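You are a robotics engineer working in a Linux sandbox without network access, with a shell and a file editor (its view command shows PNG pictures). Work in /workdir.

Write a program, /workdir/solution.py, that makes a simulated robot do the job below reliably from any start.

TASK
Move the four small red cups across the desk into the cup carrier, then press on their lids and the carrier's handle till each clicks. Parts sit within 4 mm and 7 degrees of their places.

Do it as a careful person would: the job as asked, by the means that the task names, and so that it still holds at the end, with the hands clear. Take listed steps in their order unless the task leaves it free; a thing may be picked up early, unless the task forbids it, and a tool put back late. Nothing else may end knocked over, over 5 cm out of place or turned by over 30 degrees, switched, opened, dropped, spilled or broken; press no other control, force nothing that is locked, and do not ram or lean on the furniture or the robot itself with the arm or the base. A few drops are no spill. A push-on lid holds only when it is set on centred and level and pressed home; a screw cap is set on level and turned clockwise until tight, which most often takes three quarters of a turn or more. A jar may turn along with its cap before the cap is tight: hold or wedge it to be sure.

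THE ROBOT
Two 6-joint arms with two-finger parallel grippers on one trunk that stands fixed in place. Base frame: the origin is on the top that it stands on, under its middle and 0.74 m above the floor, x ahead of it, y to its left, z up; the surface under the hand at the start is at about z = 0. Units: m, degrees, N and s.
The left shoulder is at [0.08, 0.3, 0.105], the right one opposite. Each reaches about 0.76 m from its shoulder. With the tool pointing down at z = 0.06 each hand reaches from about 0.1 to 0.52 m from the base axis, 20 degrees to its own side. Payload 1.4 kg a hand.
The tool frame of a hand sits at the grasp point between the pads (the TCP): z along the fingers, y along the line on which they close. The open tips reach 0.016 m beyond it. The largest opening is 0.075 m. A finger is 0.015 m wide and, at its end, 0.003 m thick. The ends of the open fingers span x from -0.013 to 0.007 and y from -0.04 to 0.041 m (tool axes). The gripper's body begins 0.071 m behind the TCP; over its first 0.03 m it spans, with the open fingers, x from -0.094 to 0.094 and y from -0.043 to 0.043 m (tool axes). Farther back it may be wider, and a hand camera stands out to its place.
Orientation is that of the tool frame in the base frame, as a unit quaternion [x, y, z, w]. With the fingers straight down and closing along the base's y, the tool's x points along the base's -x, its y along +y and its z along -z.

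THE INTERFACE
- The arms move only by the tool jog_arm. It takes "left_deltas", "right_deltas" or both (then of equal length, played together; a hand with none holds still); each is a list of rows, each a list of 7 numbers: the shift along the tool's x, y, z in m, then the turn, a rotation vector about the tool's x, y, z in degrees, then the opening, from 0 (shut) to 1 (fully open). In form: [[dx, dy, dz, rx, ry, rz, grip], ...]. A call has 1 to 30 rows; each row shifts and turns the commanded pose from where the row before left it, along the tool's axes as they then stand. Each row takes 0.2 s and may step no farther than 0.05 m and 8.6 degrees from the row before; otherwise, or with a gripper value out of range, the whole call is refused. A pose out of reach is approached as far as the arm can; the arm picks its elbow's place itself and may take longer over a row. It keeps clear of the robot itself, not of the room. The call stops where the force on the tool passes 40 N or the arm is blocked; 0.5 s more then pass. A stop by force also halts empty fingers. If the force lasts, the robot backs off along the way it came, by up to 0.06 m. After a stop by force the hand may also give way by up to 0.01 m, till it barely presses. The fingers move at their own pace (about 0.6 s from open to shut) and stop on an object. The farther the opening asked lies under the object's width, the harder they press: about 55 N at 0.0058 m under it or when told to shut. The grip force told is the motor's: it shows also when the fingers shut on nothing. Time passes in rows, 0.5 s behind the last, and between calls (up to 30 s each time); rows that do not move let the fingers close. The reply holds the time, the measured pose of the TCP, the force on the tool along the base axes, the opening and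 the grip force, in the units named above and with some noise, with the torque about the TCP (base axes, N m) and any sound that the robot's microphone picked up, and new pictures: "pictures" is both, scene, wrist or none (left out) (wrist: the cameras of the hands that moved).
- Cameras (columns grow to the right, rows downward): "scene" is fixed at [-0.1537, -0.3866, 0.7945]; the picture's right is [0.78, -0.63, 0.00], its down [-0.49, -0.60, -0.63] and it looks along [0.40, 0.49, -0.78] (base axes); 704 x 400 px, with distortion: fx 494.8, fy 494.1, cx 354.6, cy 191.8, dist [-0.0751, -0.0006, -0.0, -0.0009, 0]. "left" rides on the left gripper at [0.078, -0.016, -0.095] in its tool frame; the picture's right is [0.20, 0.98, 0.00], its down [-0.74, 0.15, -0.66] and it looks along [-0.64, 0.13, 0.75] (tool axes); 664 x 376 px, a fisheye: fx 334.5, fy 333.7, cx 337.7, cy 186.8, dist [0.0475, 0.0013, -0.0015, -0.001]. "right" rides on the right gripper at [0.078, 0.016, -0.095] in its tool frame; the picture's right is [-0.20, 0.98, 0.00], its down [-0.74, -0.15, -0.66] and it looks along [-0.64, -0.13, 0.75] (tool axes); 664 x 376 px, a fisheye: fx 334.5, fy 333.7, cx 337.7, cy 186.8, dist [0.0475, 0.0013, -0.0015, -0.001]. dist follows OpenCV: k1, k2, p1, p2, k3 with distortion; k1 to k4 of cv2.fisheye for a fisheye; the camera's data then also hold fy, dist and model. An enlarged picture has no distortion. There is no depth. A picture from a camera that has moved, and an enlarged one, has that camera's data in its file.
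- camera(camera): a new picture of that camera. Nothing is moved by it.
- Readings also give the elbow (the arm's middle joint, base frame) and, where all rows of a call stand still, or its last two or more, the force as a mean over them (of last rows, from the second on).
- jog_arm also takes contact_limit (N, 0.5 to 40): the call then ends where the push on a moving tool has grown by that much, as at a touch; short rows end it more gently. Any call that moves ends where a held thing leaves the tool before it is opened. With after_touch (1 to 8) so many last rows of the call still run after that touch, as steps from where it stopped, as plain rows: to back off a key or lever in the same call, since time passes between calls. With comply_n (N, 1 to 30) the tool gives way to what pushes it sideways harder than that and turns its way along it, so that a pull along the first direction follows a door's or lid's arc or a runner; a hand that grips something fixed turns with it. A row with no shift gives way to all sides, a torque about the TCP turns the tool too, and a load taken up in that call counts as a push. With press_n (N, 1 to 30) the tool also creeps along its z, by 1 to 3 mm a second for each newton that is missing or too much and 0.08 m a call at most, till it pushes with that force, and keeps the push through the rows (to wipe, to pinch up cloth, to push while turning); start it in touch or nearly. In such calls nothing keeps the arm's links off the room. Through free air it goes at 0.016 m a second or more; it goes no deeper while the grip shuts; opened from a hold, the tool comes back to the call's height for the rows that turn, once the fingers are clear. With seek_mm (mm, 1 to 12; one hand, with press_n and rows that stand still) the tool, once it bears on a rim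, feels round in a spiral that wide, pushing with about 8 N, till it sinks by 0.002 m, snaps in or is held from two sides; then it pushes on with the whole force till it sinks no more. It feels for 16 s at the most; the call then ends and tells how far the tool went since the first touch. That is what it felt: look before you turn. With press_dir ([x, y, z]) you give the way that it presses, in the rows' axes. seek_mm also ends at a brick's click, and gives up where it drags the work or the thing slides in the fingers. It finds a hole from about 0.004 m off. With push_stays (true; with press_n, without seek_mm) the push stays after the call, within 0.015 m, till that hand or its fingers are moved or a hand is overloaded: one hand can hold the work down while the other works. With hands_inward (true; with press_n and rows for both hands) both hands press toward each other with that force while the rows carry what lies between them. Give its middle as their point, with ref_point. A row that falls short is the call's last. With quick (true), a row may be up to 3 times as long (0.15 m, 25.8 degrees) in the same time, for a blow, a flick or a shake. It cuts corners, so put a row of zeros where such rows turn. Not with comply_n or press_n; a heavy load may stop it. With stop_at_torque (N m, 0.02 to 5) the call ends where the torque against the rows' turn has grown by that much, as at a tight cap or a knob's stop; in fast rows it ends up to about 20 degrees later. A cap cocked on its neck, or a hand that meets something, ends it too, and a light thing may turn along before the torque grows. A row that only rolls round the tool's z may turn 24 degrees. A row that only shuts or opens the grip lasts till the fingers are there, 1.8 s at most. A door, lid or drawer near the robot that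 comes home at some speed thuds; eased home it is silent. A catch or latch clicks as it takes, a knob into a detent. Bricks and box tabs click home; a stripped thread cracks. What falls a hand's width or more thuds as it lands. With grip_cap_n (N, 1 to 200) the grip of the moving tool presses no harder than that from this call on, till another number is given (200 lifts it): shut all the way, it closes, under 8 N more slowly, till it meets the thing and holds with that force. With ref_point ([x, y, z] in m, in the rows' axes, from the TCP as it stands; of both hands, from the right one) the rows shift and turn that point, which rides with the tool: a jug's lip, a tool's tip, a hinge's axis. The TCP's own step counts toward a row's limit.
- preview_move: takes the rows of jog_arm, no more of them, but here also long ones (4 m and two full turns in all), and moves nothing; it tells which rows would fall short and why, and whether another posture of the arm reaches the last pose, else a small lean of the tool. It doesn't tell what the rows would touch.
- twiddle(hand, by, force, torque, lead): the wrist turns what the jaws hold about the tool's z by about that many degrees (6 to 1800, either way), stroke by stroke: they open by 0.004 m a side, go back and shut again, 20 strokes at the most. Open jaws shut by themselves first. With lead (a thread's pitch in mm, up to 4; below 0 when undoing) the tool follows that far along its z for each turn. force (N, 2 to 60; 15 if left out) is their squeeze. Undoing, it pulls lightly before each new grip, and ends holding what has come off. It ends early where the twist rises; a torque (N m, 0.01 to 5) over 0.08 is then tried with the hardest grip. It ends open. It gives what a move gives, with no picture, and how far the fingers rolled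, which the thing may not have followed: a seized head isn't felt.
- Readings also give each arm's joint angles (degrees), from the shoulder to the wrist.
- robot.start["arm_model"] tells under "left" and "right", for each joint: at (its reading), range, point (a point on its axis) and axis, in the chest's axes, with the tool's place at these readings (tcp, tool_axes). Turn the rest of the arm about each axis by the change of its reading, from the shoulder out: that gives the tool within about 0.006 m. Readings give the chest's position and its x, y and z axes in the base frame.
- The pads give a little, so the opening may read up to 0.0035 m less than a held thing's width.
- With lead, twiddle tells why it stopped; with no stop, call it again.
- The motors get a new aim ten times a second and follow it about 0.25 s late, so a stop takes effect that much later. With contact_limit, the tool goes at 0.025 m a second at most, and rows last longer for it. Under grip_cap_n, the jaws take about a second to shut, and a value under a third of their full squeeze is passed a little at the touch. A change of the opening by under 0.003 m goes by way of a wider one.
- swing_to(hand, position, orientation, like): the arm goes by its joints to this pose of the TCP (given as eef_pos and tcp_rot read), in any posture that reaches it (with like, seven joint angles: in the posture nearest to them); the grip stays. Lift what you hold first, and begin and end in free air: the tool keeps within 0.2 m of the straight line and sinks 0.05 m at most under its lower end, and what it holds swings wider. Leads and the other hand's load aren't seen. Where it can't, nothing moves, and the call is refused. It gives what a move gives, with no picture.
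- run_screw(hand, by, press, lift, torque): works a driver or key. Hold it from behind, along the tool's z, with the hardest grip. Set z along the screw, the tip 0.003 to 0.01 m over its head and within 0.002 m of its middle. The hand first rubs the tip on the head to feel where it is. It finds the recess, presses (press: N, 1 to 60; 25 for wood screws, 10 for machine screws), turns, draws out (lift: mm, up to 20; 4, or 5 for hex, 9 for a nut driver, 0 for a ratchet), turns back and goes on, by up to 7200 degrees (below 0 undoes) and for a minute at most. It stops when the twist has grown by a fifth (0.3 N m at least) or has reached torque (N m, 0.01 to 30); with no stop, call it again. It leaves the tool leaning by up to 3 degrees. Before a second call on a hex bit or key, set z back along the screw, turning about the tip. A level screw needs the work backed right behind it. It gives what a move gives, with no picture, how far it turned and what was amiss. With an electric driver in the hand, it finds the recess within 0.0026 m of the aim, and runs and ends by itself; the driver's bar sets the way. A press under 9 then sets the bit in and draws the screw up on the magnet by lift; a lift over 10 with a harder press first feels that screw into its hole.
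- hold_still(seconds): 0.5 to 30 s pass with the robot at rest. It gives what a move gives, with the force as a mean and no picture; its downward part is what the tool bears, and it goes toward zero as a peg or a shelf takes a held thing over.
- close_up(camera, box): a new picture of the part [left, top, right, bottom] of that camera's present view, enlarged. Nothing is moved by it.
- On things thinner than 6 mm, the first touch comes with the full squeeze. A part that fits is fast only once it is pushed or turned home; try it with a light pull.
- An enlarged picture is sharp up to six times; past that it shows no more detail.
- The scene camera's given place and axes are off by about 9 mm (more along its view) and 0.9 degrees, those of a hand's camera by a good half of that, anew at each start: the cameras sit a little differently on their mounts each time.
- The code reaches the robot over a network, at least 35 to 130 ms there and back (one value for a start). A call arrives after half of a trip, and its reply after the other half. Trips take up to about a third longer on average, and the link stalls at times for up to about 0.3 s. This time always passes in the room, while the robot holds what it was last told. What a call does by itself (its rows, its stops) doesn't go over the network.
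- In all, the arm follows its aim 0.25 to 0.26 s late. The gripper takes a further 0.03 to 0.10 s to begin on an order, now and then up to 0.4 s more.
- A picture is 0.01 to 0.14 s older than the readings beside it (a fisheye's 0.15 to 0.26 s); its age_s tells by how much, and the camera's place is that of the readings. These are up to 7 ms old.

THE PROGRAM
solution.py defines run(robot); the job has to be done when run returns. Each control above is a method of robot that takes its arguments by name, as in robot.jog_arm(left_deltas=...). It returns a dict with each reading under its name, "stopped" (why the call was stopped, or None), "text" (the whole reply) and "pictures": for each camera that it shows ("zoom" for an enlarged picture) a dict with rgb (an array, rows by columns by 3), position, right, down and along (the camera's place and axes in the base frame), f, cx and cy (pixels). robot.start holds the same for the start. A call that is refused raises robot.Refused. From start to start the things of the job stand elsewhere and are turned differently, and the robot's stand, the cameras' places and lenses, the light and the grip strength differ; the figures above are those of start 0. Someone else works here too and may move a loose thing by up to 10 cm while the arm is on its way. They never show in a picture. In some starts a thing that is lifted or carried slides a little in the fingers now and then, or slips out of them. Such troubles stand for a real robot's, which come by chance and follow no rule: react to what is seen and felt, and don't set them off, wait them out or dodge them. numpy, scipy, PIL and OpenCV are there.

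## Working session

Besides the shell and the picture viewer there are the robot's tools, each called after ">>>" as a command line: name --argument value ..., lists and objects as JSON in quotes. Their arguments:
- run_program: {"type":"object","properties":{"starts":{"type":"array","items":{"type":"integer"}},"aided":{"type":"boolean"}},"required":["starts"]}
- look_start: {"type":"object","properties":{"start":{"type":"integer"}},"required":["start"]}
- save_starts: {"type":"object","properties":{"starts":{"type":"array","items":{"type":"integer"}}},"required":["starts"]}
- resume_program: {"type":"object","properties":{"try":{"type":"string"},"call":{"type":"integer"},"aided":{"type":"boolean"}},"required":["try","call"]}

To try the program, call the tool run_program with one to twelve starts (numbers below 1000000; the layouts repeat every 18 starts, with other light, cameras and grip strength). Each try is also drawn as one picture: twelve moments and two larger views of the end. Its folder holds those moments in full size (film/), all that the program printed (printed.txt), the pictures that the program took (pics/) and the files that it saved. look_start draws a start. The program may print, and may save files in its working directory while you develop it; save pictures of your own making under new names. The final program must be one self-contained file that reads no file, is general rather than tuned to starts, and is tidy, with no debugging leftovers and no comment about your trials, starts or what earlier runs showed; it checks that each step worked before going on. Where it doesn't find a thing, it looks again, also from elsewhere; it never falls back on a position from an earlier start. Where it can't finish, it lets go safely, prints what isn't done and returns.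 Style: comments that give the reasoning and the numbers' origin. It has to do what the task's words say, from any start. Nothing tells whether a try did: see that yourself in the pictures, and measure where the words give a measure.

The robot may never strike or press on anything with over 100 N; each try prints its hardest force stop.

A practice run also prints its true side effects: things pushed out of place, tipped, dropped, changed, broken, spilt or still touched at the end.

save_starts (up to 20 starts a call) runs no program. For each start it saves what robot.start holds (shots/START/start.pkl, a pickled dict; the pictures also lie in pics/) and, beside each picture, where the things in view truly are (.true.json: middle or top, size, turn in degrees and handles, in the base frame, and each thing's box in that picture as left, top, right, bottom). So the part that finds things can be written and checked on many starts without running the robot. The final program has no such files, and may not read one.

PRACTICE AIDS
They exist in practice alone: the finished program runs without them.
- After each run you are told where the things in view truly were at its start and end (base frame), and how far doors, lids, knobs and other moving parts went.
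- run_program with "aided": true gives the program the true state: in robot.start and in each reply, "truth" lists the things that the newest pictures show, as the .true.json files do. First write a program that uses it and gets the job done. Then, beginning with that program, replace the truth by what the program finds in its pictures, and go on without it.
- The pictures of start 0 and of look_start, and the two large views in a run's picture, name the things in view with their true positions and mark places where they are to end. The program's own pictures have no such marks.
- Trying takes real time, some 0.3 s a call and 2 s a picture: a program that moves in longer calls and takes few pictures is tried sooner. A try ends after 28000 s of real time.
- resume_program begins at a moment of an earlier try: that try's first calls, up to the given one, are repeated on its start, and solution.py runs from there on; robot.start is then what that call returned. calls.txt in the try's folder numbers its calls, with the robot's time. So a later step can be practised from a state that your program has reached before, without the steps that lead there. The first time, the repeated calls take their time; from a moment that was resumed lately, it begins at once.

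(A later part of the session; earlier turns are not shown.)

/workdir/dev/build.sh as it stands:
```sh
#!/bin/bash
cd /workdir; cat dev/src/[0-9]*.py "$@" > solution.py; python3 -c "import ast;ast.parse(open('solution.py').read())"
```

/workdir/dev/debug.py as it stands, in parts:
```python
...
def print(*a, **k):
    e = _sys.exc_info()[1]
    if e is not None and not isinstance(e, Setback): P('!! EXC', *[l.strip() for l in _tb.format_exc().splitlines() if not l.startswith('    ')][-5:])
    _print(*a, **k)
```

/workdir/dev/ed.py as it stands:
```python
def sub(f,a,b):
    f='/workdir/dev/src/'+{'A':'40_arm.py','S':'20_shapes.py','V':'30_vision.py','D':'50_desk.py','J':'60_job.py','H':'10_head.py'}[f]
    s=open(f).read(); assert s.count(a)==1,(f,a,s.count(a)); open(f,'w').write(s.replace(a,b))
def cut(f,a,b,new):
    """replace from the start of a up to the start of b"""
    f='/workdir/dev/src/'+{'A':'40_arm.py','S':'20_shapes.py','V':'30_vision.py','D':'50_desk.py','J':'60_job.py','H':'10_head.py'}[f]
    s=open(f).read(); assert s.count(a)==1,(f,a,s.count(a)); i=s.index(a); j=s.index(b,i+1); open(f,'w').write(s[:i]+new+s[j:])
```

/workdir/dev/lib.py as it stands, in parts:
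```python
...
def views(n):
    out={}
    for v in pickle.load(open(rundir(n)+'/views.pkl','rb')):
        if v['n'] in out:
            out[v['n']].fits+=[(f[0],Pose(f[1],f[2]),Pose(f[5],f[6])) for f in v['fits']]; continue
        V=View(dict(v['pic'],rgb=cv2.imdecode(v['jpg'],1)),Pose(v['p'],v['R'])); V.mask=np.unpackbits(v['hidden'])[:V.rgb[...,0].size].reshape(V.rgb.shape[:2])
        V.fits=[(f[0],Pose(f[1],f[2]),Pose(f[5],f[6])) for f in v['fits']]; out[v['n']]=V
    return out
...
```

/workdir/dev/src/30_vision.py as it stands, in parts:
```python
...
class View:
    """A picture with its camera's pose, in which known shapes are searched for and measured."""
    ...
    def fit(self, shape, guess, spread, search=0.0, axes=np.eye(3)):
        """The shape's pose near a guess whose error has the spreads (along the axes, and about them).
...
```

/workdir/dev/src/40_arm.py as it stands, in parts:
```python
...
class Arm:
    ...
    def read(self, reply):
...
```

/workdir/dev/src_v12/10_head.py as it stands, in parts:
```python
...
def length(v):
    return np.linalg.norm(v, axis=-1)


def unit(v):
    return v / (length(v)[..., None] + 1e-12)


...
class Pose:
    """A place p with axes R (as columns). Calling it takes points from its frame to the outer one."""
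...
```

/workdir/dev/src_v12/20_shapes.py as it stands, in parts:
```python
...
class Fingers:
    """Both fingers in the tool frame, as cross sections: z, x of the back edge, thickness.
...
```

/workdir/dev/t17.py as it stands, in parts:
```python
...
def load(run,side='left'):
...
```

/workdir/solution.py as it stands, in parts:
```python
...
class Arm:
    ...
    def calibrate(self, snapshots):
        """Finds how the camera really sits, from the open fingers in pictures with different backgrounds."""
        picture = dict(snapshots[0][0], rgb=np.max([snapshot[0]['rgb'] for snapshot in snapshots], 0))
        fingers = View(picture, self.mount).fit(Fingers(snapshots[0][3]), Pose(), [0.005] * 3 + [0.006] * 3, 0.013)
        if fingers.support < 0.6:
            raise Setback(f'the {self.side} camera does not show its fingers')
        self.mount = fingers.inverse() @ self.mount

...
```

```bash
cd /workdir/dev; cat > t55.py <<'EOF'
from lib import *
import re
A=[]
for f in sorted(glob.glob('../runs/0*/log.txt')):
    for m in re.finditer(r'calibrate<wake fingers \[(.*?)\]',open(f).read()): A.append(tuple(np.round(list(map(float,m[1].split(','))))))
A=np.array(list(set(A))); print(len(A),A.mean(0),A.std(0),np.abs(A).max(0),np.sort(length(A))[-6:])
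rng=np.random.default_rng(0)
V=[]
for d in sorted(glob.glob('../runs/04[126]*/views.pkl'))[::2]:
    for x in pickle.load(open(d,'rb')):
        F=[f for f in x['fits'] if f[0]=='Fingers']
        if F: V.append((x,Pose(F[0][1],F[0][2])))
print(len(V))
for search,sp in ((0.013,0.005),(0.02,0.007)):
  for r in (0.012,0.016,0.02,0.024):
    res=[];t=time.time()
    for x,true in V:
        v=View(dict(x['pic'],rgb=cv2.imdecode(x['jpg'],1)),Pose(x['p'],x['R']))
        for k in range(3):
            d=unit(rng.normal(size=3))*r
            p=v.fit(Fingers(0.075),Pose(true.p+d),[sp]*3+[0.006]*3,search)
            res.append((length(p.p-true.p)*1e3,p.support))
    res=np.array(res); print(search,r,'ok(<1mm) %.2f'%(res[:,0]<1).mean(),'<2mm %.2f'%(res[:,0]<2).mean(),'wrong but accepted %.2f'%((res[:,0]>2)&(res[:,1]>0.6)).mean(),'t %.2f'%((time.time()-t)/len(res)))
EOF
time python3 t55.py
```

```text
245 [ 0.7 -0.4 -2.5] [4.6 3.5 5. ] [17. 12. 16.] [15.4 16.2 16.3 16.4 16.6 17.4]
20
0.013 0.012 ok(<1mm) 1.00 <2mm 1.00 wrong but accepted 0.00 t 0.05
0.013 0.016 ok(<1mm) 1.00 <2mm 1.00 wrong but accepted 0.00 t 0.05
0.013 0.02 ok(<1mm) 0.80 <2mm 0.80 wrong but accepted 0.00 t 0.06
0.013 0.024 ok(<1mm) 0.20 <2mm 0.20 wrong but accepted 0.03 t 0.05
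0.02 0.012 ok(<1mm) 1.00 <2mm 1.00 wrong but accepted 0.00 t 0.04
0.02 0.016 ok(<1mm) 1.00 <2mm 1.00 wrong but accepted 0.00 t 0.04
0.02 0.02 ok(<1mm) 1.00 <2mm 1.00 wrong but accepted 0.00 t 0.04
0.02 0.024 ok(<1mm) 1.00 <2mm 1.00 wrong but accepted 0.00 t 0.04
real	0m24.541s
user	0m23.237s
sys	0m0.710s
```

```bash
cd /workdir/dev; python3 - <<'EOF'
from ed import *
sub('A','''        fingers = View(picture, self.mount).fit(Fingers(snapshots[0][3]), Pose(), [0.005] * 3 + [0.006] * 3, 0.013)
''','''        # The camera sits some 5 mm off its given place along each axis; the search goes four times as far.
        fingers = View(picture, self.mount).fit(Fingers(snapshots[0][3]), Pose(), [0.007] * 3 + [0.006] * 3, 0.02)
''')
EOF
cp -r src src_v13; ./build.sh; cd ..; cp solution.py dev/final_047.py; awk 'length>120' solution.py; diff dev/final_043.py solution.py; python3 -m pyflakes solution.py 2>/dev/null
```

```text
343a344,351
> def white_balance(picture):
>     """Gains for red, green and blue that take out a camera's colour cast, which reaches a tenth either way."""
>     rgb = cv2.blur(picture['rgb'], (3, 3)).reshape(-1, 3)
>     # The whitest thing in view is the leaflet. Where the grey plate looks grey, its paper is a warm white.
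>     paper = np.median(rgb[rgb.min(1) >= np.percentile(rgb.min(1), 98)], 0)
>     return np.clip(np.array([1.04, 1, 0.95]) * paper[1] / paper, 0.85, 1.15)
> 
> 
526a535
>         self.gains = white_balance(robot.start['pictures'][side])
600a610
>         picture = dict(picture, rgb=picture['rgb'] * self.gains)
624c634,635
<         fingers = View(picture, self.mount).fit(Fingers(snapshots[0][3]), Pose(), [0.005] * 3 + [0.006] * 3, 0.013)
---
>         # The camera sits some 5 mm off its given place along each axis; the search goes four times as far.
>         fingers = View(picture, self.mount).fit(Fingers(snapshots[0][3]), Pose(), [0.007] * 3 + [0.006] * 3, 0.02)
```

>>> run_program --starts '[2030,2031,2032,2033,2034,2035,2036,2037,2038,2039,2040,2041]'

```text
start 2030: the program ran to its end; ended at 495 s after 284 calls; force stops 0; side effects: none; picture: runs/047_start2030/film.png
truly, at the start (base frame, m): small red cup middle [0.446, 0.32, 0.048], turned -31.0 degrees; small red cup middle [0.22, 0.311, 0.048], turned -136.0 degrees; small red cup middle [0.338, 0.332, 0.048], turned -28.0 degrees; small red cup middle [0.334, 0.246, 0.048], turned -95.0 degrees; small black lid middle [0.469, -0.072, 0.018], turned -91.0 degrees; small black lid middle [0.382, -0.076, 0.018], turned -90.0 degrees; small black lid middle [0.161, -0.136, 0.008], turned 100.0 degrees; small black lid middle [0.268, -0.146, 0.018], turned -90.0 degrees; carrier handle middle [0.465, 0.095, 0.071], turned -90.0 degrees; driver module middle [0.36, -0.284, 0.024], turned -90.0 degrees; encoder knob middle [0.43, -0.33, 0.028], turned -90.0 degrees; display module middle [0.43, -0.255, 0.022], turned -90.0 degrees; driver module middle [0.36, -0.337, 0.024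], turned -90.0 degrees; driver module middle [0.36, -0.231, 0.024], turned -90.0 degrees; plug-in relay middle [0.29, -0.325, 0.033], turned -90.0 degrees; plug-in relay middle [0.29, -0.25, 0.033], turned -90.0 degrees
truly, at the end (base frame, m): small red cup middle [0.282, 0.138, 0.051], turned -72.0 degrees; small red cup middle [0.368, 0.052, 0.051], turned 151.0 degrees; small red cup middle [0.369, 0.138, 0.051], turned -92.0 degrees; small red cup middle [0.282, 0.053, 0.051], turned -129.0 degrees; small black lid middle [0.282, 0.053, 0.092], turned -62.0 degrees; small black lid middle [0.368, 0.052, 0.092], turned -79.0 degrees; small black lid middle [0.369, 0.138, 0.092], turned 149.0 degrees; small black lid middle [0.282, 0.138, 0.092], turned -62.0 degrees; carrier handle middle [0.325, 0.095, 0.088], turned -90.0 degrees; plug-in relay middle [0.29, -0.325, 0.033], turned -90.0 degrees; driver module middle [0.36, -0.337, 0.024], turned -90.0 degrees; plug-in relay middle [0.29, -0.25, 0.033], turned -90.0 degrees; driver module middle [0.36, -0.284, 0.024], turned -90.0 degrees; controller main board middle [0.35, -0.505, 0.027], turned -90.0 degrees; controller kit board middle [0.36, -0.505, 0.01], turned -90.0 degrees; encoder knob middle [0.43, -0.33, 0.028], turned -90.0 degrees
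Done: the four cups are in the carrier, and their lids and the handle have clicked home.

start 2031: the program ran to its end; ended at 429 s after 271 calls; force stops 0; side effects: none; picture: runs/047_start2031/film.png
truly, at the start (base frame, m): small red cup middle [0.414, 0.401, 0.048], turned -124.0 degrees; small red cup middle [0.438, 0.292, 0.048], turned -120.0 degrees; small red cup middle [0.29, 0.397, 0.048], turned 179.0 degrees; small red cup middle [0.274, 0.305, 0.048], turned 172.0 degrees; small black lid middle [0.39, 0.0, 0.018], turned -90.0 degrees; small black lid middle [0.413, -0.104, 0.018], turned 94.0 degrees; small black lid middle [0.192, -0.023, 0.014], turned 99.0 degrees; small black lid middle [0.302, -0.087, 0.018], turned -109.0 degrees; carrier handle middle [0.465, 0.145, 0.071], turned -90.0 degrees; encoder knob middle [0.43, -0.28, 0.028], turned -90.0 degrees; driver module middle [0.36, -0.287, 0.024], turned -90.0 degrees; driver module middle [0.36, -0.234, 0.024], turned -90.0 degrees; display module middle [0.43, -0.205, 0.022], turned -90.0 degrees; plug-in relay middle [0.29, -0.275, 0.033], turned -90.0 degrees; driver module middle [0.36, -0.181, 0.024], turned -90.0 degrees; plug-in relay middle [0.29, -0.2, 0.033], turned -90.0 degrees
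truly, at the end (base frame, m): small red cup middle [0.282, 0.102, 0.051], turned 179.0 degrees; small red cup middle [0.283, 0.188, 0.051], turned -142.0 degrees; small red cup middle [0.369, 0.188, 0.051], turned 135.0 degrees; small red cup middle [0.369, 0.102, 0.051], turned 137.0 degrees; small black lid middle [0.283, 0.188, 0.092], turned -89.0 degrees; small black lid middle [0.282, 0.102, 0.092], turned 101.0 degrees; small black lid middle [0.369, 0.102, 0.092], turned 76.0 degrees; small black lid middle [0.369, 0.188, 0.092], turned -71.0 degrees; carrier handle middle [0.325, 0.145, 0.088], turned -90.0 degrees; plug-in relay middle [0.29, -0.275, 0.033], turned -90.0 degrees; controller main board middle [0.35, -0.455, 0.027], turned -90.0 degrees; controller kit board middle [0.36, -0.455, 0.01], turned -90.0 degrees; driver module middle [0.36, -0.287, 0.024], turned -90.0 degrees; plug-in relay middle [0.29, -0.2, 0.033], turned -90.0 degrees; driver module middle [0.36, -0.234, 0.024], turned -90.0 degrees; encoder knob middle [0.43, -0.28, 0.028], turned -90.0 degrees
Done: the four cups are in the carrier, and their lids and the handle have clicked home.

start 2032: the program ran to its end; ended at 635 s after 320 calls; force stops 0; side effects: none; picture: runs/047_start2032/film.png
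truly, at the start (base frame, m): small red cup middle [0.399, 0.481, 0.048], turned -165.0 degrees; small red cup middle [0.388, 0.392, 0.048], turned -120.0 degrees; small red cup middle [0.318, 0.481, 0.048], turned -102.0 degrees; small red cup middle [0.173, 0.478, 0.048], turned 173.0 degrees; small black lid middle [0.325, 0.064, 0.018], turned 103.0 degrees; small black lid middle [0.429, 0.037, 0.018], turned 179.0 degrees; small black lid middle [0.228, 0.018, 0.018], turned -100.0 degrees; small black lid middle [0.022, 0.125, 0.008], turned 124.0 degrees; carrier handle middle [0.411, 0.245, 0.072], turned -90.0 degrees; encoder knob middle [0.38, -0.18, 0.028], turned -90.0 degrees; controller main board middle [0.3, -0.355, 0.027], turned -90.0 degrees; controller kit board middle [0.31, -0.355, 0.01], turned -90.0 degrees; cup leaflet middle [0.582, 0.26, 0.133], turned -90.0 degrees; driver module middle [0.31, -0.187, 0.024], turned -90.0 degrees; cup practice board middle [0.31, 0.26, 0.015], turned -90.0 degrees; cup carrier middle [0.275, 0.245, 0.029], turned -90.0 degrees
truly, at the end (base frame, m): small red cup middle [0.232, 0.288, 0.051], turned 177.0 degrees; small red cup middle [0.233, 0.202, 0.051], turned -166.0 degrees; small red cup middle [0.318, 0.288, 0.051], turned -141.0 degrees; small red cup middle [0.319, 0.202, 0.051], turned 94.0 degrees; small black lid middle [0.232, 0.288, 0.092], turned 156.0 degrees; small black lid middle [0.319, 0.202, 0.092], turned -151.0 degrees; small black lid middle [0.318, 0.288, 0.092], turned -44.0 degrees; small black lid middle [0.233, 0.202, 0.092], turned 105.0 degrees; carrier handle middle [0.275, 0.245, 0.088], turned -90.0 degrees; controller main board middle [0.3, -0.355, 0.027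], turned -90.0 degrees; controller kit board middle [0.31, -0.355, 0.01], turned -90.0 degrees; cup carrier middle [0.275, 0.245, 0.029], turned -90.0 degrees; cup practice board middle [0.31, 0.26, 0.015], turned -90.0 degrees; plug-in relay middle [0.24, -0.175, 0.033], turned -90.0 degrees; driver module middle [0.31, -0.187, 0.024], turned -90.0 degrees; encoder knob middle [0.38, -0.18, 0.028], turned -90.0 degrees
Done: the four cups are in the carrier, and their lids and the handle have clicked home.

start 2033: the program ran to its end; ended at 425 s after 264 calls; force stops 0; side effects: none; picture: runs/047_start2033/film.png
truly, at the start (base frame, m): small red cup middle [0.455, 0.324, 0.048], turned 178.0 degrees; small red cup middle [0.489, 0.239, 0.048], turned 78.0 degrees; small red cup middle [0.279, 0.34, 0.048], turned 132.0 degrees; small red cup middle [0.334, 0.246, 0.048], turned -95.0 degrees; small black lid middle [0.39, -0.05, 0.018], turned -90.0 degrees; small black lid middle [0.338, -0.145, 0.018], turned -15.0 degrees; small black lid middle [0.275, -0.053, 0.018], turned -90.0 degrees; small black lid middle [0.137, -0.1, 0.008], turned -103.0 degrees; carrier handle middle [0.465, 0.095, 0.071], turned -90.0 degrees; encoder knob middle [0.43, -0.33, 0.028], turned -90.0 degrees; driver module middle [0.36, -0.284, 0.024], turned -90.0 degrees; display module middle [0.43, -0.255, 0.022], turned -90.0 degrees; driver module middle [0.36, -0.337, 0.024], turned -90.0 degrees; driver module middle [0.36, -0.231, 0.024], turned -90.0 degrees; plug-in relay middle [0.29, -0.325, 0.033], turned -90.0 degrees; plug-in relay middle [0.29, -0.25, 0.033], turned -90.0 degrees
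truly, at the end (base frame, m): small red cup middle [0.282, 0.052, 0.051], turned 132.0 degrees; small red cup middle [0.282, 0.138, 0.051], turned 52.0 degrees; small red cup middle [0.369, 0.052, 0.051], turned 88.0 degrees; small red cup middle [0.368, 0.138, 0.051], turned -111.0 degrees; small black lid middle [0.369, 0.052, 0.092], turned -96.0 degrees; small black lid middle [0.282, 0.052, 0.092], turned -3.0 degrees; small black lid middle [0.282, 0.138, 0.092], turned -67.0 degrees; small black lid middle [0.368, 0.138, 0.092], turned -52.0 degrees; carrier handle middle [0.325, 0.095, 0.088], turned -90.0 degrees; plug-in relay middle [0.29, -0.325, 0.033], turned -90.0 degrees; driver module middle [0.36, -0.337, 0.024], turned -90.0 degrees; plug-in relay middle [0.29, -0.25, 0.033], turned -90.0 degrees; driver module middle [0.36, -0.284, 0.024], turned -90.0 degrees; controller main board middle [0.35, -0.505, 0.027], turned -90.0 degrees; controller kit board middle [0.36, -0.505, 0.01], turned -90.0 degrees; encoder knob middle [0.43, -0.33, 0.028], turned -90.0 degrees
Done: the four cups are in the carrier, and their lids and the handle have clicked home.

start 2034: the program ran to its end; ended at 510 s after 285 calls; force stops 0; side effects: none; picture: runs/047_start2034/film.png
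truly, at the start (base frame, m): small red cup middle [0.364, 0.329, 0.048], turned -179.0 degrees; small red cup middle [0.433, 0.228, 0.048], turned -141.0 degrees; small red cup middle [0.24, 0.342, 0.048], turned 104.0 degrees; small red cup middle [0.184, 0.234, 0.048], turned -112.0 degrees; small black lid middle [0.421, -0.169, 0.018], turned -93.0 degrees; small black lid middle [0.342, -0.135, 0.018], turned -178.0 degrees; small black lid middle [0.225, -0.103, 0.018], turned -90.0 degrees; small black lid middle [0.14, -0.166, 0.014], turned -106.0 degrees; carrier handle middle [0.415, 0.045, 0.071], turned -90.0 degrees; display module middle [0.38, -0.305, 0.022], turned -90.0 degrees; encoder knob middle [0.38, -0.38, 0.028], turned -90.0 degrees; driver module middle [0.31, -0.281, 0.024], turned -90.0 degrees; driver module middle [0.31, -0.334, 0.024], turned -90.0 degrees; driver module middle [0.31, -0.387, 0.024], turned -90.0 degrees; plug-in relay middle [0.24, -0.3, 0.033], turned -90.0 degrees; plug-in relay middle [0.24, -0.375, 0.033], turned -90.0 degrees
truly, at the end (base frame, m): small red cup middle [0.233, 0.002, 0.051], turned 118.0 degrees; small red cup middle [0.232, 0.087, 0.051], turned -177.0 degrees; small red cup middle [0.318, 0.002, 0.051], turned 27.0 degrees; small red cup middle [0.318, 0.088, 0.051], turned -153.0 degrees; small black lid middle [0.233, 0.002, 0.092], turned -51.0 degrees; small black lid middle [0.232, 0.087, 0.092], turned -172.0 degrees; small black lid middle [0.318, 0.088, 0.092], turned -61.0 degrees; small black lid middle [0.318, 0.002, 0.092], turned -54.0 degrees; carrier handle middle [0.275, 0.045, 0.088], turned -90.0 degrees; plug-in relay middle [0.24, -0.375, 0.033], turned -90.0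 degrees; driver module middle [0.31, -0.387, 0.024], turned -90.0 degrees; plug-in relay middle [0.24, -0.3, 0.033], turned -90.0 degrees; driver module middle [0.31, -0.334, 0.024], turned -90.0 degrees; encoder knob middle [0.38, -0.38, 0.028], turned -90.0 degrees; driver module middle [0.31, -0.281, 0.024], turned -90.0 degrees; display module middle [0.38, -0.305, 0.022], turned -90.0 degrees
Done: the four cups are in the carrier, and their lids and the handle have clicked home.

start 2035: the program ran to its end; ended at 519 s after 300 calls; force stops 0; side effects: none; picture: runs/047_start2035/film.png
truly, at the start (base frame, m): small red cup middle [0.483, 0.39, 0.048], turned 53.0 degrees; small red cup middle [0.314, 0.326, 0.048], turned -1.0 degrees; small red cup middle [0.235, 0.315, 0.048], turned -154.0 degrees; small red cup middle [0.315, 0.256, 0.048], turned 180.0 degrees; small black lid middle [0.39, -0.05, 0.018], turned -90.0 degrees; small black lid middle [0.437, -0.14, 0.018], turned -132.0 degrees; small black lid middle [0.275, -0.053, 0.018], turned -90.0 degrees; small black lid middle [0.268, -0.146, 0.018], turned -90.0 degrees; carrier handle middle [0.465, 0.095, 0.071], turned -90.0 degrees; driver module middle [0.36, -0.284, 0.024], turned -90.0 degrees; encoder knob middle [0.43, -0.33, 0.028], turned -90.0 degrees; display module middle [0.43, -0.255, 0.022], turned -90.0 degrees; driver module middle [0.36, -0.337, 0.024], turned -90.0 degrees; driver module middle [0.36, -0.231, 0.024], turned -90.0 degrees; plug-in relay middle [0.29, -0.325, 0.033], turned -90.0 degrees; plug-in relay middle [0.29, -0.25, 0.033], turned -90.0 degrees
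truly, at the end (base frame, m): small red cup middle [0.369, 0.137, 0.051], turned 14.0 degrees; small red cup middle [0.283, 0.137, 0.051], turned -43.0 degrees; small red cup middle [0.368, 0.051, 0.051], turned 149.0 degrees; small red cup middle [0.283, 0.052, 0.051], turned -172.0 degrees; small black lid middle [0.368, 0.051, 0.092], turned -96.0 degrees; small black lid middle [0.283, 0.052, 0.092], turned -97.0 degrees; small black lid middle [0.369, 0.137, 0.092], turned -57.0 degrees; small black lid middle [0.283, 0.137, 0.092], turned -62.0 degrees; carrier handle middle [0.325, 0.094, 0.088], turned -91.0 degrees; plug-in relay middle [0.29, -0.325, 0.033], turned -90.0 degrees; driver module middle [0.36, -0.337, 0.024], turned -90.0 degrees; plug-in relay middle [0.29, -0.25, 0.033], turned -90.0 degrees; driver module middle [0.36, -0.284, 0.024], turned -90.0 degrees; controller main board middle [0.35, -0.505, 0.027], turned -90.0 degrees; controller kit board middle [0.36, -0.505, 0.01], turned -90.0 degrees; encoder knob middle [0.43, -0.33, 0.028], turned -90.0 degrees
Trying again: the handle did not go home.
Done: the four cups are in the carrier, and their lids and the handle have clicked home.

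start 2036: the program ran to its end; ended at 496 s after 294 calls; force stops 0; side effects: none; picture: runs/047_start2036/film.png
truly, at the start (base frame, m): small red cup middle [0.23, 0.302, 0.048], turned 142.0 degrees; small red cup middle [0.438, 0.242, 0.048], turned -120.0 degrees; small red cup middle [0.498, 0.38, 0.048], turned 60.0 degrees; small red cup middle [0.334, 0.246, 0.048], turned -95.0 degrees; small black lid middle [0.445, -0.131, 0.018], turned -56.0 degrees; small black lid middle [0.123, 0.027, 0.008], turned -56.0 degrees; small black lid middle [0.275, -0.053, 0.018], turned -90.0 degrees; small black lid middle [0.268, -0.146, 0.018], turned -90.0 degrees; carrier handle middle [0.465, 0.095, 0.071], turned -90.0 degrees; driver module middle [0.36, -0.284, 0.024], turned -90.0 degrees; encoder knob middle [0.43, -0.33, 0.028], turned -90.0 degrees; display module middle [0.43, -0.255, 0.022], turned -90.0 degrees; driver module middle [0.36, -0.337, 0.024], turned -90.0 degrees; driver module middle [0.36, -0.231, 0.024], turned -90.0 degrees; plug-in relay middle [0.29, -0.325, 0.033], turned -90.0 degrees; plug-in relay middle [0.29, -0.25, 0.033], turned -90.0 degrees
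truly, at the end (base frame, m): small red cup middle [0.368, 0.052, 0.051], turned 84.0 degrees; small red cup middle [0.282, 0.052, 0.051], turned -150.0 degrees; small red cup middle [0.282, 0.138, 0.051], turned 11.0 degrees; small red cup middle [0.368, 0.138, 0.051], turned -111.0 degrees; small black lid middle [0.282, 0.052, 0.092], turned -21.0 degrees; small black lid middle [0.368, 0.138, 0.092], turned -7.0 degrees; small black lid middle [0.282, 0.138, 0.092], turned -66.0 degrees; small black lid middle [0.368, 0.052, 0.092], turned -66.0 degrees; carrier handle middle [0.325, 0.095, 0.088], turned -90.0 degrees; plug-in relay middle [0.29, -0.325, 0.033], turned -90.0 degrees; driver module middle [0.36, -0.337, 0.024], turned -90.0 degrees; plug-in relay middle [0.29, -0.25, 0.033], turned -90.0 degrees; driver module middle [0.36, -0.284, 0.024], turned -90.0 degrees; controller main board middle [0.35, -0.505, 0.027], turned -90.0 degrees; controller kit board middle [0.36, -0.505, 0.01], turned -90.0 degrees; encoder knob middle [0.43, -0.33, 0.028], turned -90.0 degrees
Done: the four cups are in the carrier, and their lids and the handle have clicked home.

start 2037: the program ran to its end; ended at 540 s after 310 calls; force stops 0; side effects: none; picture: runs/047_start2037/film.png
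truly, at the start (base frame, m): small red cup middle [0.381, 0.361, 0.048], turned -9.0 degrees; small red cup middle [0.438, 0.242, 0.048], turned -120.0 degrees; small red cup middle [0.251, 0.321, 0.048], turned 137.0 degrees; small red cup middle [0.334, 0.246, 0.048], turned -95.0 degrees; small black lid middle [0.39, -0.05, 0.018], turned -90.0 degrees; small black lid middle [0.385, -0.144, 0.018], turned -90.0 degrees; small black lid middle [0.273, -0.136, 0.018], turned 68.0 degrees; small black lid middle [0.128, -0.031, 0.008], turned 87.0 degrees; carrier handle middle [0.465, 0.095, 0.071], turned -90.0 degrees; driver module middle [0.36, -0.284, 0.024], turned -90.0 degrees; encoder knob middle [0.43, -0.33, 0.028], turned -90.0 degrees; display module middle [0.43, -0.255, 0.022], turned -90.0 degrees; driver module middle [0.36, -0.337, 0.024], turned -90.0 degrees; driver module middle [0.36, -0.231, 0.024], turned -90.0 degrees; plug-in relay middle [0.29, -0.325, 0.033], turned -90.0 degrees; plug-in relay middle [0.29, -0.25, 0.033], turned -90.0 degrees
truly, at the end (base frame, m): small red cup middle [0.283, 0.052, 0.051], turned -64.0 degrees; small red cup middle [0.283, 0.138, 0.051], turned -146.0 degrees; small red cup middle [0.369, 0.052, 0.051], turned 93.0 degrees; small red cup middle [0.369, 0.138, 0.051], turned -114.0 degrees; small black lid middle [0.369, 0.052, 0.092], turned -113.0 degrees; small black lid middle [0.283, 0.052, 0.092], turned -57.0 degrees; small black lid middle [0.283, 0.138, 0.092], turned 96.0 degrees; small black lid middle [0.369, 0.138, 0.092], turned 137.0 degrees; carrier handle middle [0.325, 0.095, 0.088], turned -90.0 degrees; plug-in relay middle [0.29, -0.325, 0.033], turned -90.0 degrees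; driver module middle [0.36, -0.337, 0.024], turned -90.0 degrees; plug-in relay middle [0.29, -0.25, 0.033], turned -90.0 degrees; driver module middle [0.36, -0.284, 0.024], turned -90.0 degrees; controller main board middle [0.35, -0.505, 0.027], turned -90.0 degrees; controller kit board middle [0.36, -0.505, 0.01], turned -90.0 degrees; encoder knob middle [0.43, -0.33, 0.028], turned -90.0 degrees
Done: the four cups are in the carrier, and their lids and the handle have clicked home.

start 2038: the program ran to its end; ended at 557 s after 296 calls; force stops 0; side effects: none; picture: runs/047_start2038/film.png
truly, at the start (base frame, m): small red cup middle [0.455, 0.33, 0.048], turned -90.0 degrees; small red cup middle [0.438, 0.242, 0.048], turned -120.0 degrees; small red cup middle [0.241, 0.306, 0.048], turned 25.0 degrees; small red cup middle [0.336, 0.366, 0.048], turned -33.0 degrees; small black lid middle [0.39, -0.05, 0.018], turned -90.0 degrees; small black lid middle [0.439, -0.145, 0.018], turned 43.0 degrees; small black lid middle [0.275, -0.053, 0.018], turned -90.0 degrees; small black lid middle [0.296, -0.143, 0.018], turned 88.0 degrees; carrier handle middle [0.465, 0.095, 0.071], turned -90.0 degrees; encoder knob middle [0.43, -0.33, 0.028], turned -90.0 degrees; driver module middle [0.36, -0.284, 0.024], turned -90.0 degrees; display module middle [0.43, -0.255, 0.022], turned -90.0 degrees; driver module middle [0.36, -0.337, 0.024], turned -90.0 degrees; driver module middle [0.36, -0.231, 0.024], turned -90.0 degrees; plug-in relay middle [0.29, -0.325, 0.033], turned -90.0 degrees; plug-in relay middle [0.29, -0.25, 0.033], turned -90.0 degrees
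truly, at the end (base frame, m): small red cup middle [0.282, 0.137, 0.051], turned -129.0 degrees; small red cup middle [0.283, 0.052, 0.051], turned -172.0 degrees; small red cup middle [0.369, 0.052, 0.051], turned -37.0 degrees; small red cup middle [0.369, 0.138, 0.051], turned -72.0 degrees; small black lid middle [0.369, 0.052, 0.092], turned -97.0 degrees; small black lid middle [0.283, 0.052, 0.092], turned 61.0 degrees; small black lid middle [0.369, 0.138, 0.092], turned -60.0 degrees; small black lid middle [0.282, 0.137, 0.092], turned 115.0 degrees; carrier handle middle [0.325, 0.095, 0.088], turned -89.0 degrees; plug-in relay middle [0.29, -0.325, 0.033], turned -90.0 degrees; driver module middle [0.36, -0.337, 0.024], turned -90.0 degrees; plug-in relay middle [0.29, -0.25, 0.033], turned -90.0 degrees; driver module middle [0.36, -0.284, 0.024], turned -90.0 degrees; controller main board middle [0.35, -0.505, 0.027], turned -90.0 degrees; controller kit board middle [0.36, -0.505, 0.01], turned -90.0 degrees; encoder knob middle [0.43, -0.33, 0.028], turned -90.0 degrees
Trying again: a cup is not where it was.
Done: the four cups are in the carrier, and their lids and the handle have clicked home.

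start 2039: the program ran to its end; ended at 543 s after 311 calls; force stops 0; side effects: none; picture: runs/047_start2039/film.png
truly, at the start (base frame, m): small red cup middle [0.363, 0.319, 0.048], turned -55.0 degrees; small red cup middle [0.388, 0.192, 0.048], turned -120.0 degrees; small red cup middle [0.172, 0.223, 0.048], turned -24.0 degrees; small red cup middle [0.267, 0.316, 0.048], turned 177.0 degrees; small black lid middle [0.321, -0.127, 0.018], turned -89.0 degrees; small black lid middle [0.422, -0.202, 0.018], turned -104.0 degrees; small black lid middle [0.225, -0.103, 0.018], turned -90.0 degrees; small black lid middle [0.197, -0.192, 0.018], turned -74.0 degrees; carrier handle middle [0.415, 0.045, 0.071], turned -90.0 degrees; display module middle [0.38, -0.305, 0.022], turned -90.0 degrees; encoder knob middle [0.38, -0.38, 0.028], turned -90.0 degrees; driver module middle [0.31, -0.281, 0.024], turned -90.0 degrees; driver module middle [0.31, -0.334, 0.024], turned -90.0 degrees; driver module middle [0.31, -0.387, 0.024], turned -90.0 degrees; plug-in relay middle [0.24, -0.3, 0.033], turned -90.0 degrees; plug-in relay middle [0.24, -0.375, 0.033], turned -90.0 degrees
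truly, at the end (base frame, m): small red cup middle [0.319, 0.088, 0.051], turned -96.0 degrees; small red cup middle [0.232, 0.088, 0.051], turned -154.0 degrees; small red cup middle [0.232, 0.002, 0.051], turned -81.0 degrees; small red cup middle [0.319, 0.002, 0.051], turned 123.0 degrees; small black lid middle [0.232, 0.088, 0.092], turned -57.0 degrees; small black lid middle [0.232, 0.002, 0.092], turned -101.0 degrees; small black lid middle [0.319, 0.088, 0.092], turned -62.0 degrees; small black lid middle [0.319, 0.002, 0.092], turned -48.0 degrees; carrier handle middle [0.275, 0.045, 0.088], turned -90.0 degrees; plug-in relay middle [0.24, -0.375, 0.033], turned -90.0 degrees; driver module middle [0.31, -0.387, 0.024], turned -90.0 degrees; plug-in relay middle [0.24, -0.3, 0.033], turned -90.0 degrees; driver module middle [0.31, -0.334, 0.024], turned -90.0 degrees; encoder knob middle [0.38, -0.38, 0.028], turned -90.0 degrees; driver module middle [0.31, -0.281, 0.024], turned -90.0 degrees; display module middle [0.38, -0.305, 0.022], turned -90.0 degrees
Done: the four cups are in the carrier, and their lids and the handle have clicked home.

start 2040: the program ran to its end; ended at 513 s after 297 calls; force stops 0; side effects: none; picture: runs/047_start2040/film.png
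truly, at the start (base frame, m): small red cup middle [0.479, 0.36, 0.048], turned -72.0 degrees; small red cup middle [0.375, 0.362, 0.048], turned 180.0 degrees; small red cup middle [0.296, 0.391, 0.048], turned 23.0 degrees; small red cup middle [0.251, 0.299, 0.048], turned 49.0 degrees; small black lid middle [0.39, -0.05, 0.018], turned -90.0 degrees; small black lid middle [0.385, -0.144, 0.018], turned -90.0 degrees; small black lid middle [0.153, -0.138, 0.008], turned 106.0 degrees; small black lid middle [0.293, -0.152, 0.018], turned 85.0 degrees; carrier handle middle [0.465, 0.095, 0.071], turned -90.0 degrees; driver module middle [0.36, -0.284, 0.024], turned -90.0 degrees; encoder knob middle [0.43, -0.33, 0.028], turned -90.0 degrees; display module middle [0.43, -0.255, 0.022], turned -90.0 degrees; driver module middle [0.36, -0.337, 0.024], turned -90.0 degrees; driver module middle [0.36, -0.231, 0.024], turned -90.0 degrees; plug-in relay middle [0.29, -0.325, 0.033], turned -90.0 degrees; plug-in relay middle [0.29, -0.25, 0.033], turned -90.0 degrees
truly, at the end (base frame, m): small red cup middle [0.283, 0.138, 0.051], turned -117.0 degrees; small red cup middle [0.283, 0.052, 0.051], turned 120.0 degrees; small red cup middle [0.368, 0.138, 0.051], turned -26.0 degrees; small red cup middle [0.368, 0.052, 0.051], turned 20.0 degrees; small black lid middle [0.368, 0.052, 0.092], turned -127.0 degrees; small black lid middle [0.283, 0.052, 0.092], turned -58.0 degrees; small black lid middle [0.368, 0.138, 0.092], turned 155.0 degrees; small black lid middle [0.283, 0.138, 0.092], turned 113.0 degrees; carrier handle middle [0.325, 0.095, 0.088], turned -90.0 degrees; plug-in relay middle [0.29, -0.325, 0.033], turned -90.0 degrees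; driver module middle [0.36, -0.337, 0.024], turned -90.0 degrees; plug-in relay middle [0.29, -0.25, 0.033], turned -90.0 degrees; driver module middle [0.36, -0.284, 0.024], turned -90.0 degrees; controller main board middle [0.35, -0.505, 0.027], turned -90.0 degrees; controller kit board middle [0.36, -0.505, 0.01], turned -90.0 degrees; encoder knob middle [0.43, -0.33, 0.028], turned -90.0 degrees
Done: the four cups are in the carrier, and their lids and the handle have clicked home.

start 2041: the program ran to its end; ended at 486 s after 293 calls; force stops 0; side effects: none; picture: runs/047_start2041/film.png
truly, at the start (base frame, m): small red cup middle [0.363, 0.336, 0.048], turned -158.0 degrees; small red cup middle [0.488, 0.198, 0.048], turned -92.0 degrees; small red cup middle [0.262, 0.333, 0.048], turned 15.0 degrees; small red cup middle [0.473, 0.299, 0.048], turned -71.0 degrees; small black lid middle [0.445, -0.149, 0.018], turned -121.0 degrees; small black lid middle [0.141, -0.085, 0.008], turned -72.0 degrees; small black lid middle [0.275, -0.053, 0.018], turned -90.0 degrees; small black lid middle [0.268, -0.146, 0.018], turned -90.0 degrees; carrier handle middle [0.465, 0.095, 0.071], turned -90.0 degrees; encoder knob middle [0.43, -0.33, 0.028], turned -90.0 degrees; driver module middle [0.36, -0.284, 0.024], turned -90.0 degrees; display module middle [0.43, -0.255, 0.022], turned -90.0 degrees; driver module middle [0.36, -0.337, 0.024], turned -90.0 degrees; driver module middle [0.36, -0.231, 0.024], turned -90.0 degrees; plug-in relay middle [0.29, -0.325, 0.033], turned -90.0 degrees; plug-in relay middle [0.29, -0.25, 0.033], turned -90.0 degrees
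truly, at the end (base frame, m): small red cup middle [0.369, 0.138, 0.051], turned 167.0 degrees; small red cup middle [0.282, 0.138, 0.051], turned -117.0 degrees; small red cup middle [0.368, 0.052, 0.051], turned -34.0 degrees; small red cup middle [0.282, 0.052, 0.051], turned -119.0 degrees; small black lid middle [0.282, 0.052, 0.092], turned -116.0 degrees; small black lid middle [0.369, 0.138, 0.092], turned -25.0 degrees; small black lid middle [0.282, 0.138, 0.092], turned -66.0 degrees; small black lid middle [0.368, 0.052, 0.092], turned -65.0 degrees; carrier handle middle [0.325, 0.095, 0.088], turned -91.0 degrees; plug-in relay middle [0.29, -0.325, 0.033], turned -90.0 degrees; driver module middle [0.36, -0.337, 0.024], turned -90.0 degrees; plug-in relay middle [0.29, -0.25, 0.033], turned -90.0 degrees; driver module middle [0.36, -0.284, 0.024], turned -90.0 degrees; controller main board middle [0.35, -0.505, 0.027], turned -90.0 degrees; controller kit board middle [0.36, -0.505, 0.01], turned -90.0 degrees; encoder knob middle [0.43, -0.33, 0.028], turned -90.0 degrees
Done: the four cups are in the carrier, and their lids and the handle have clicked home.
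```

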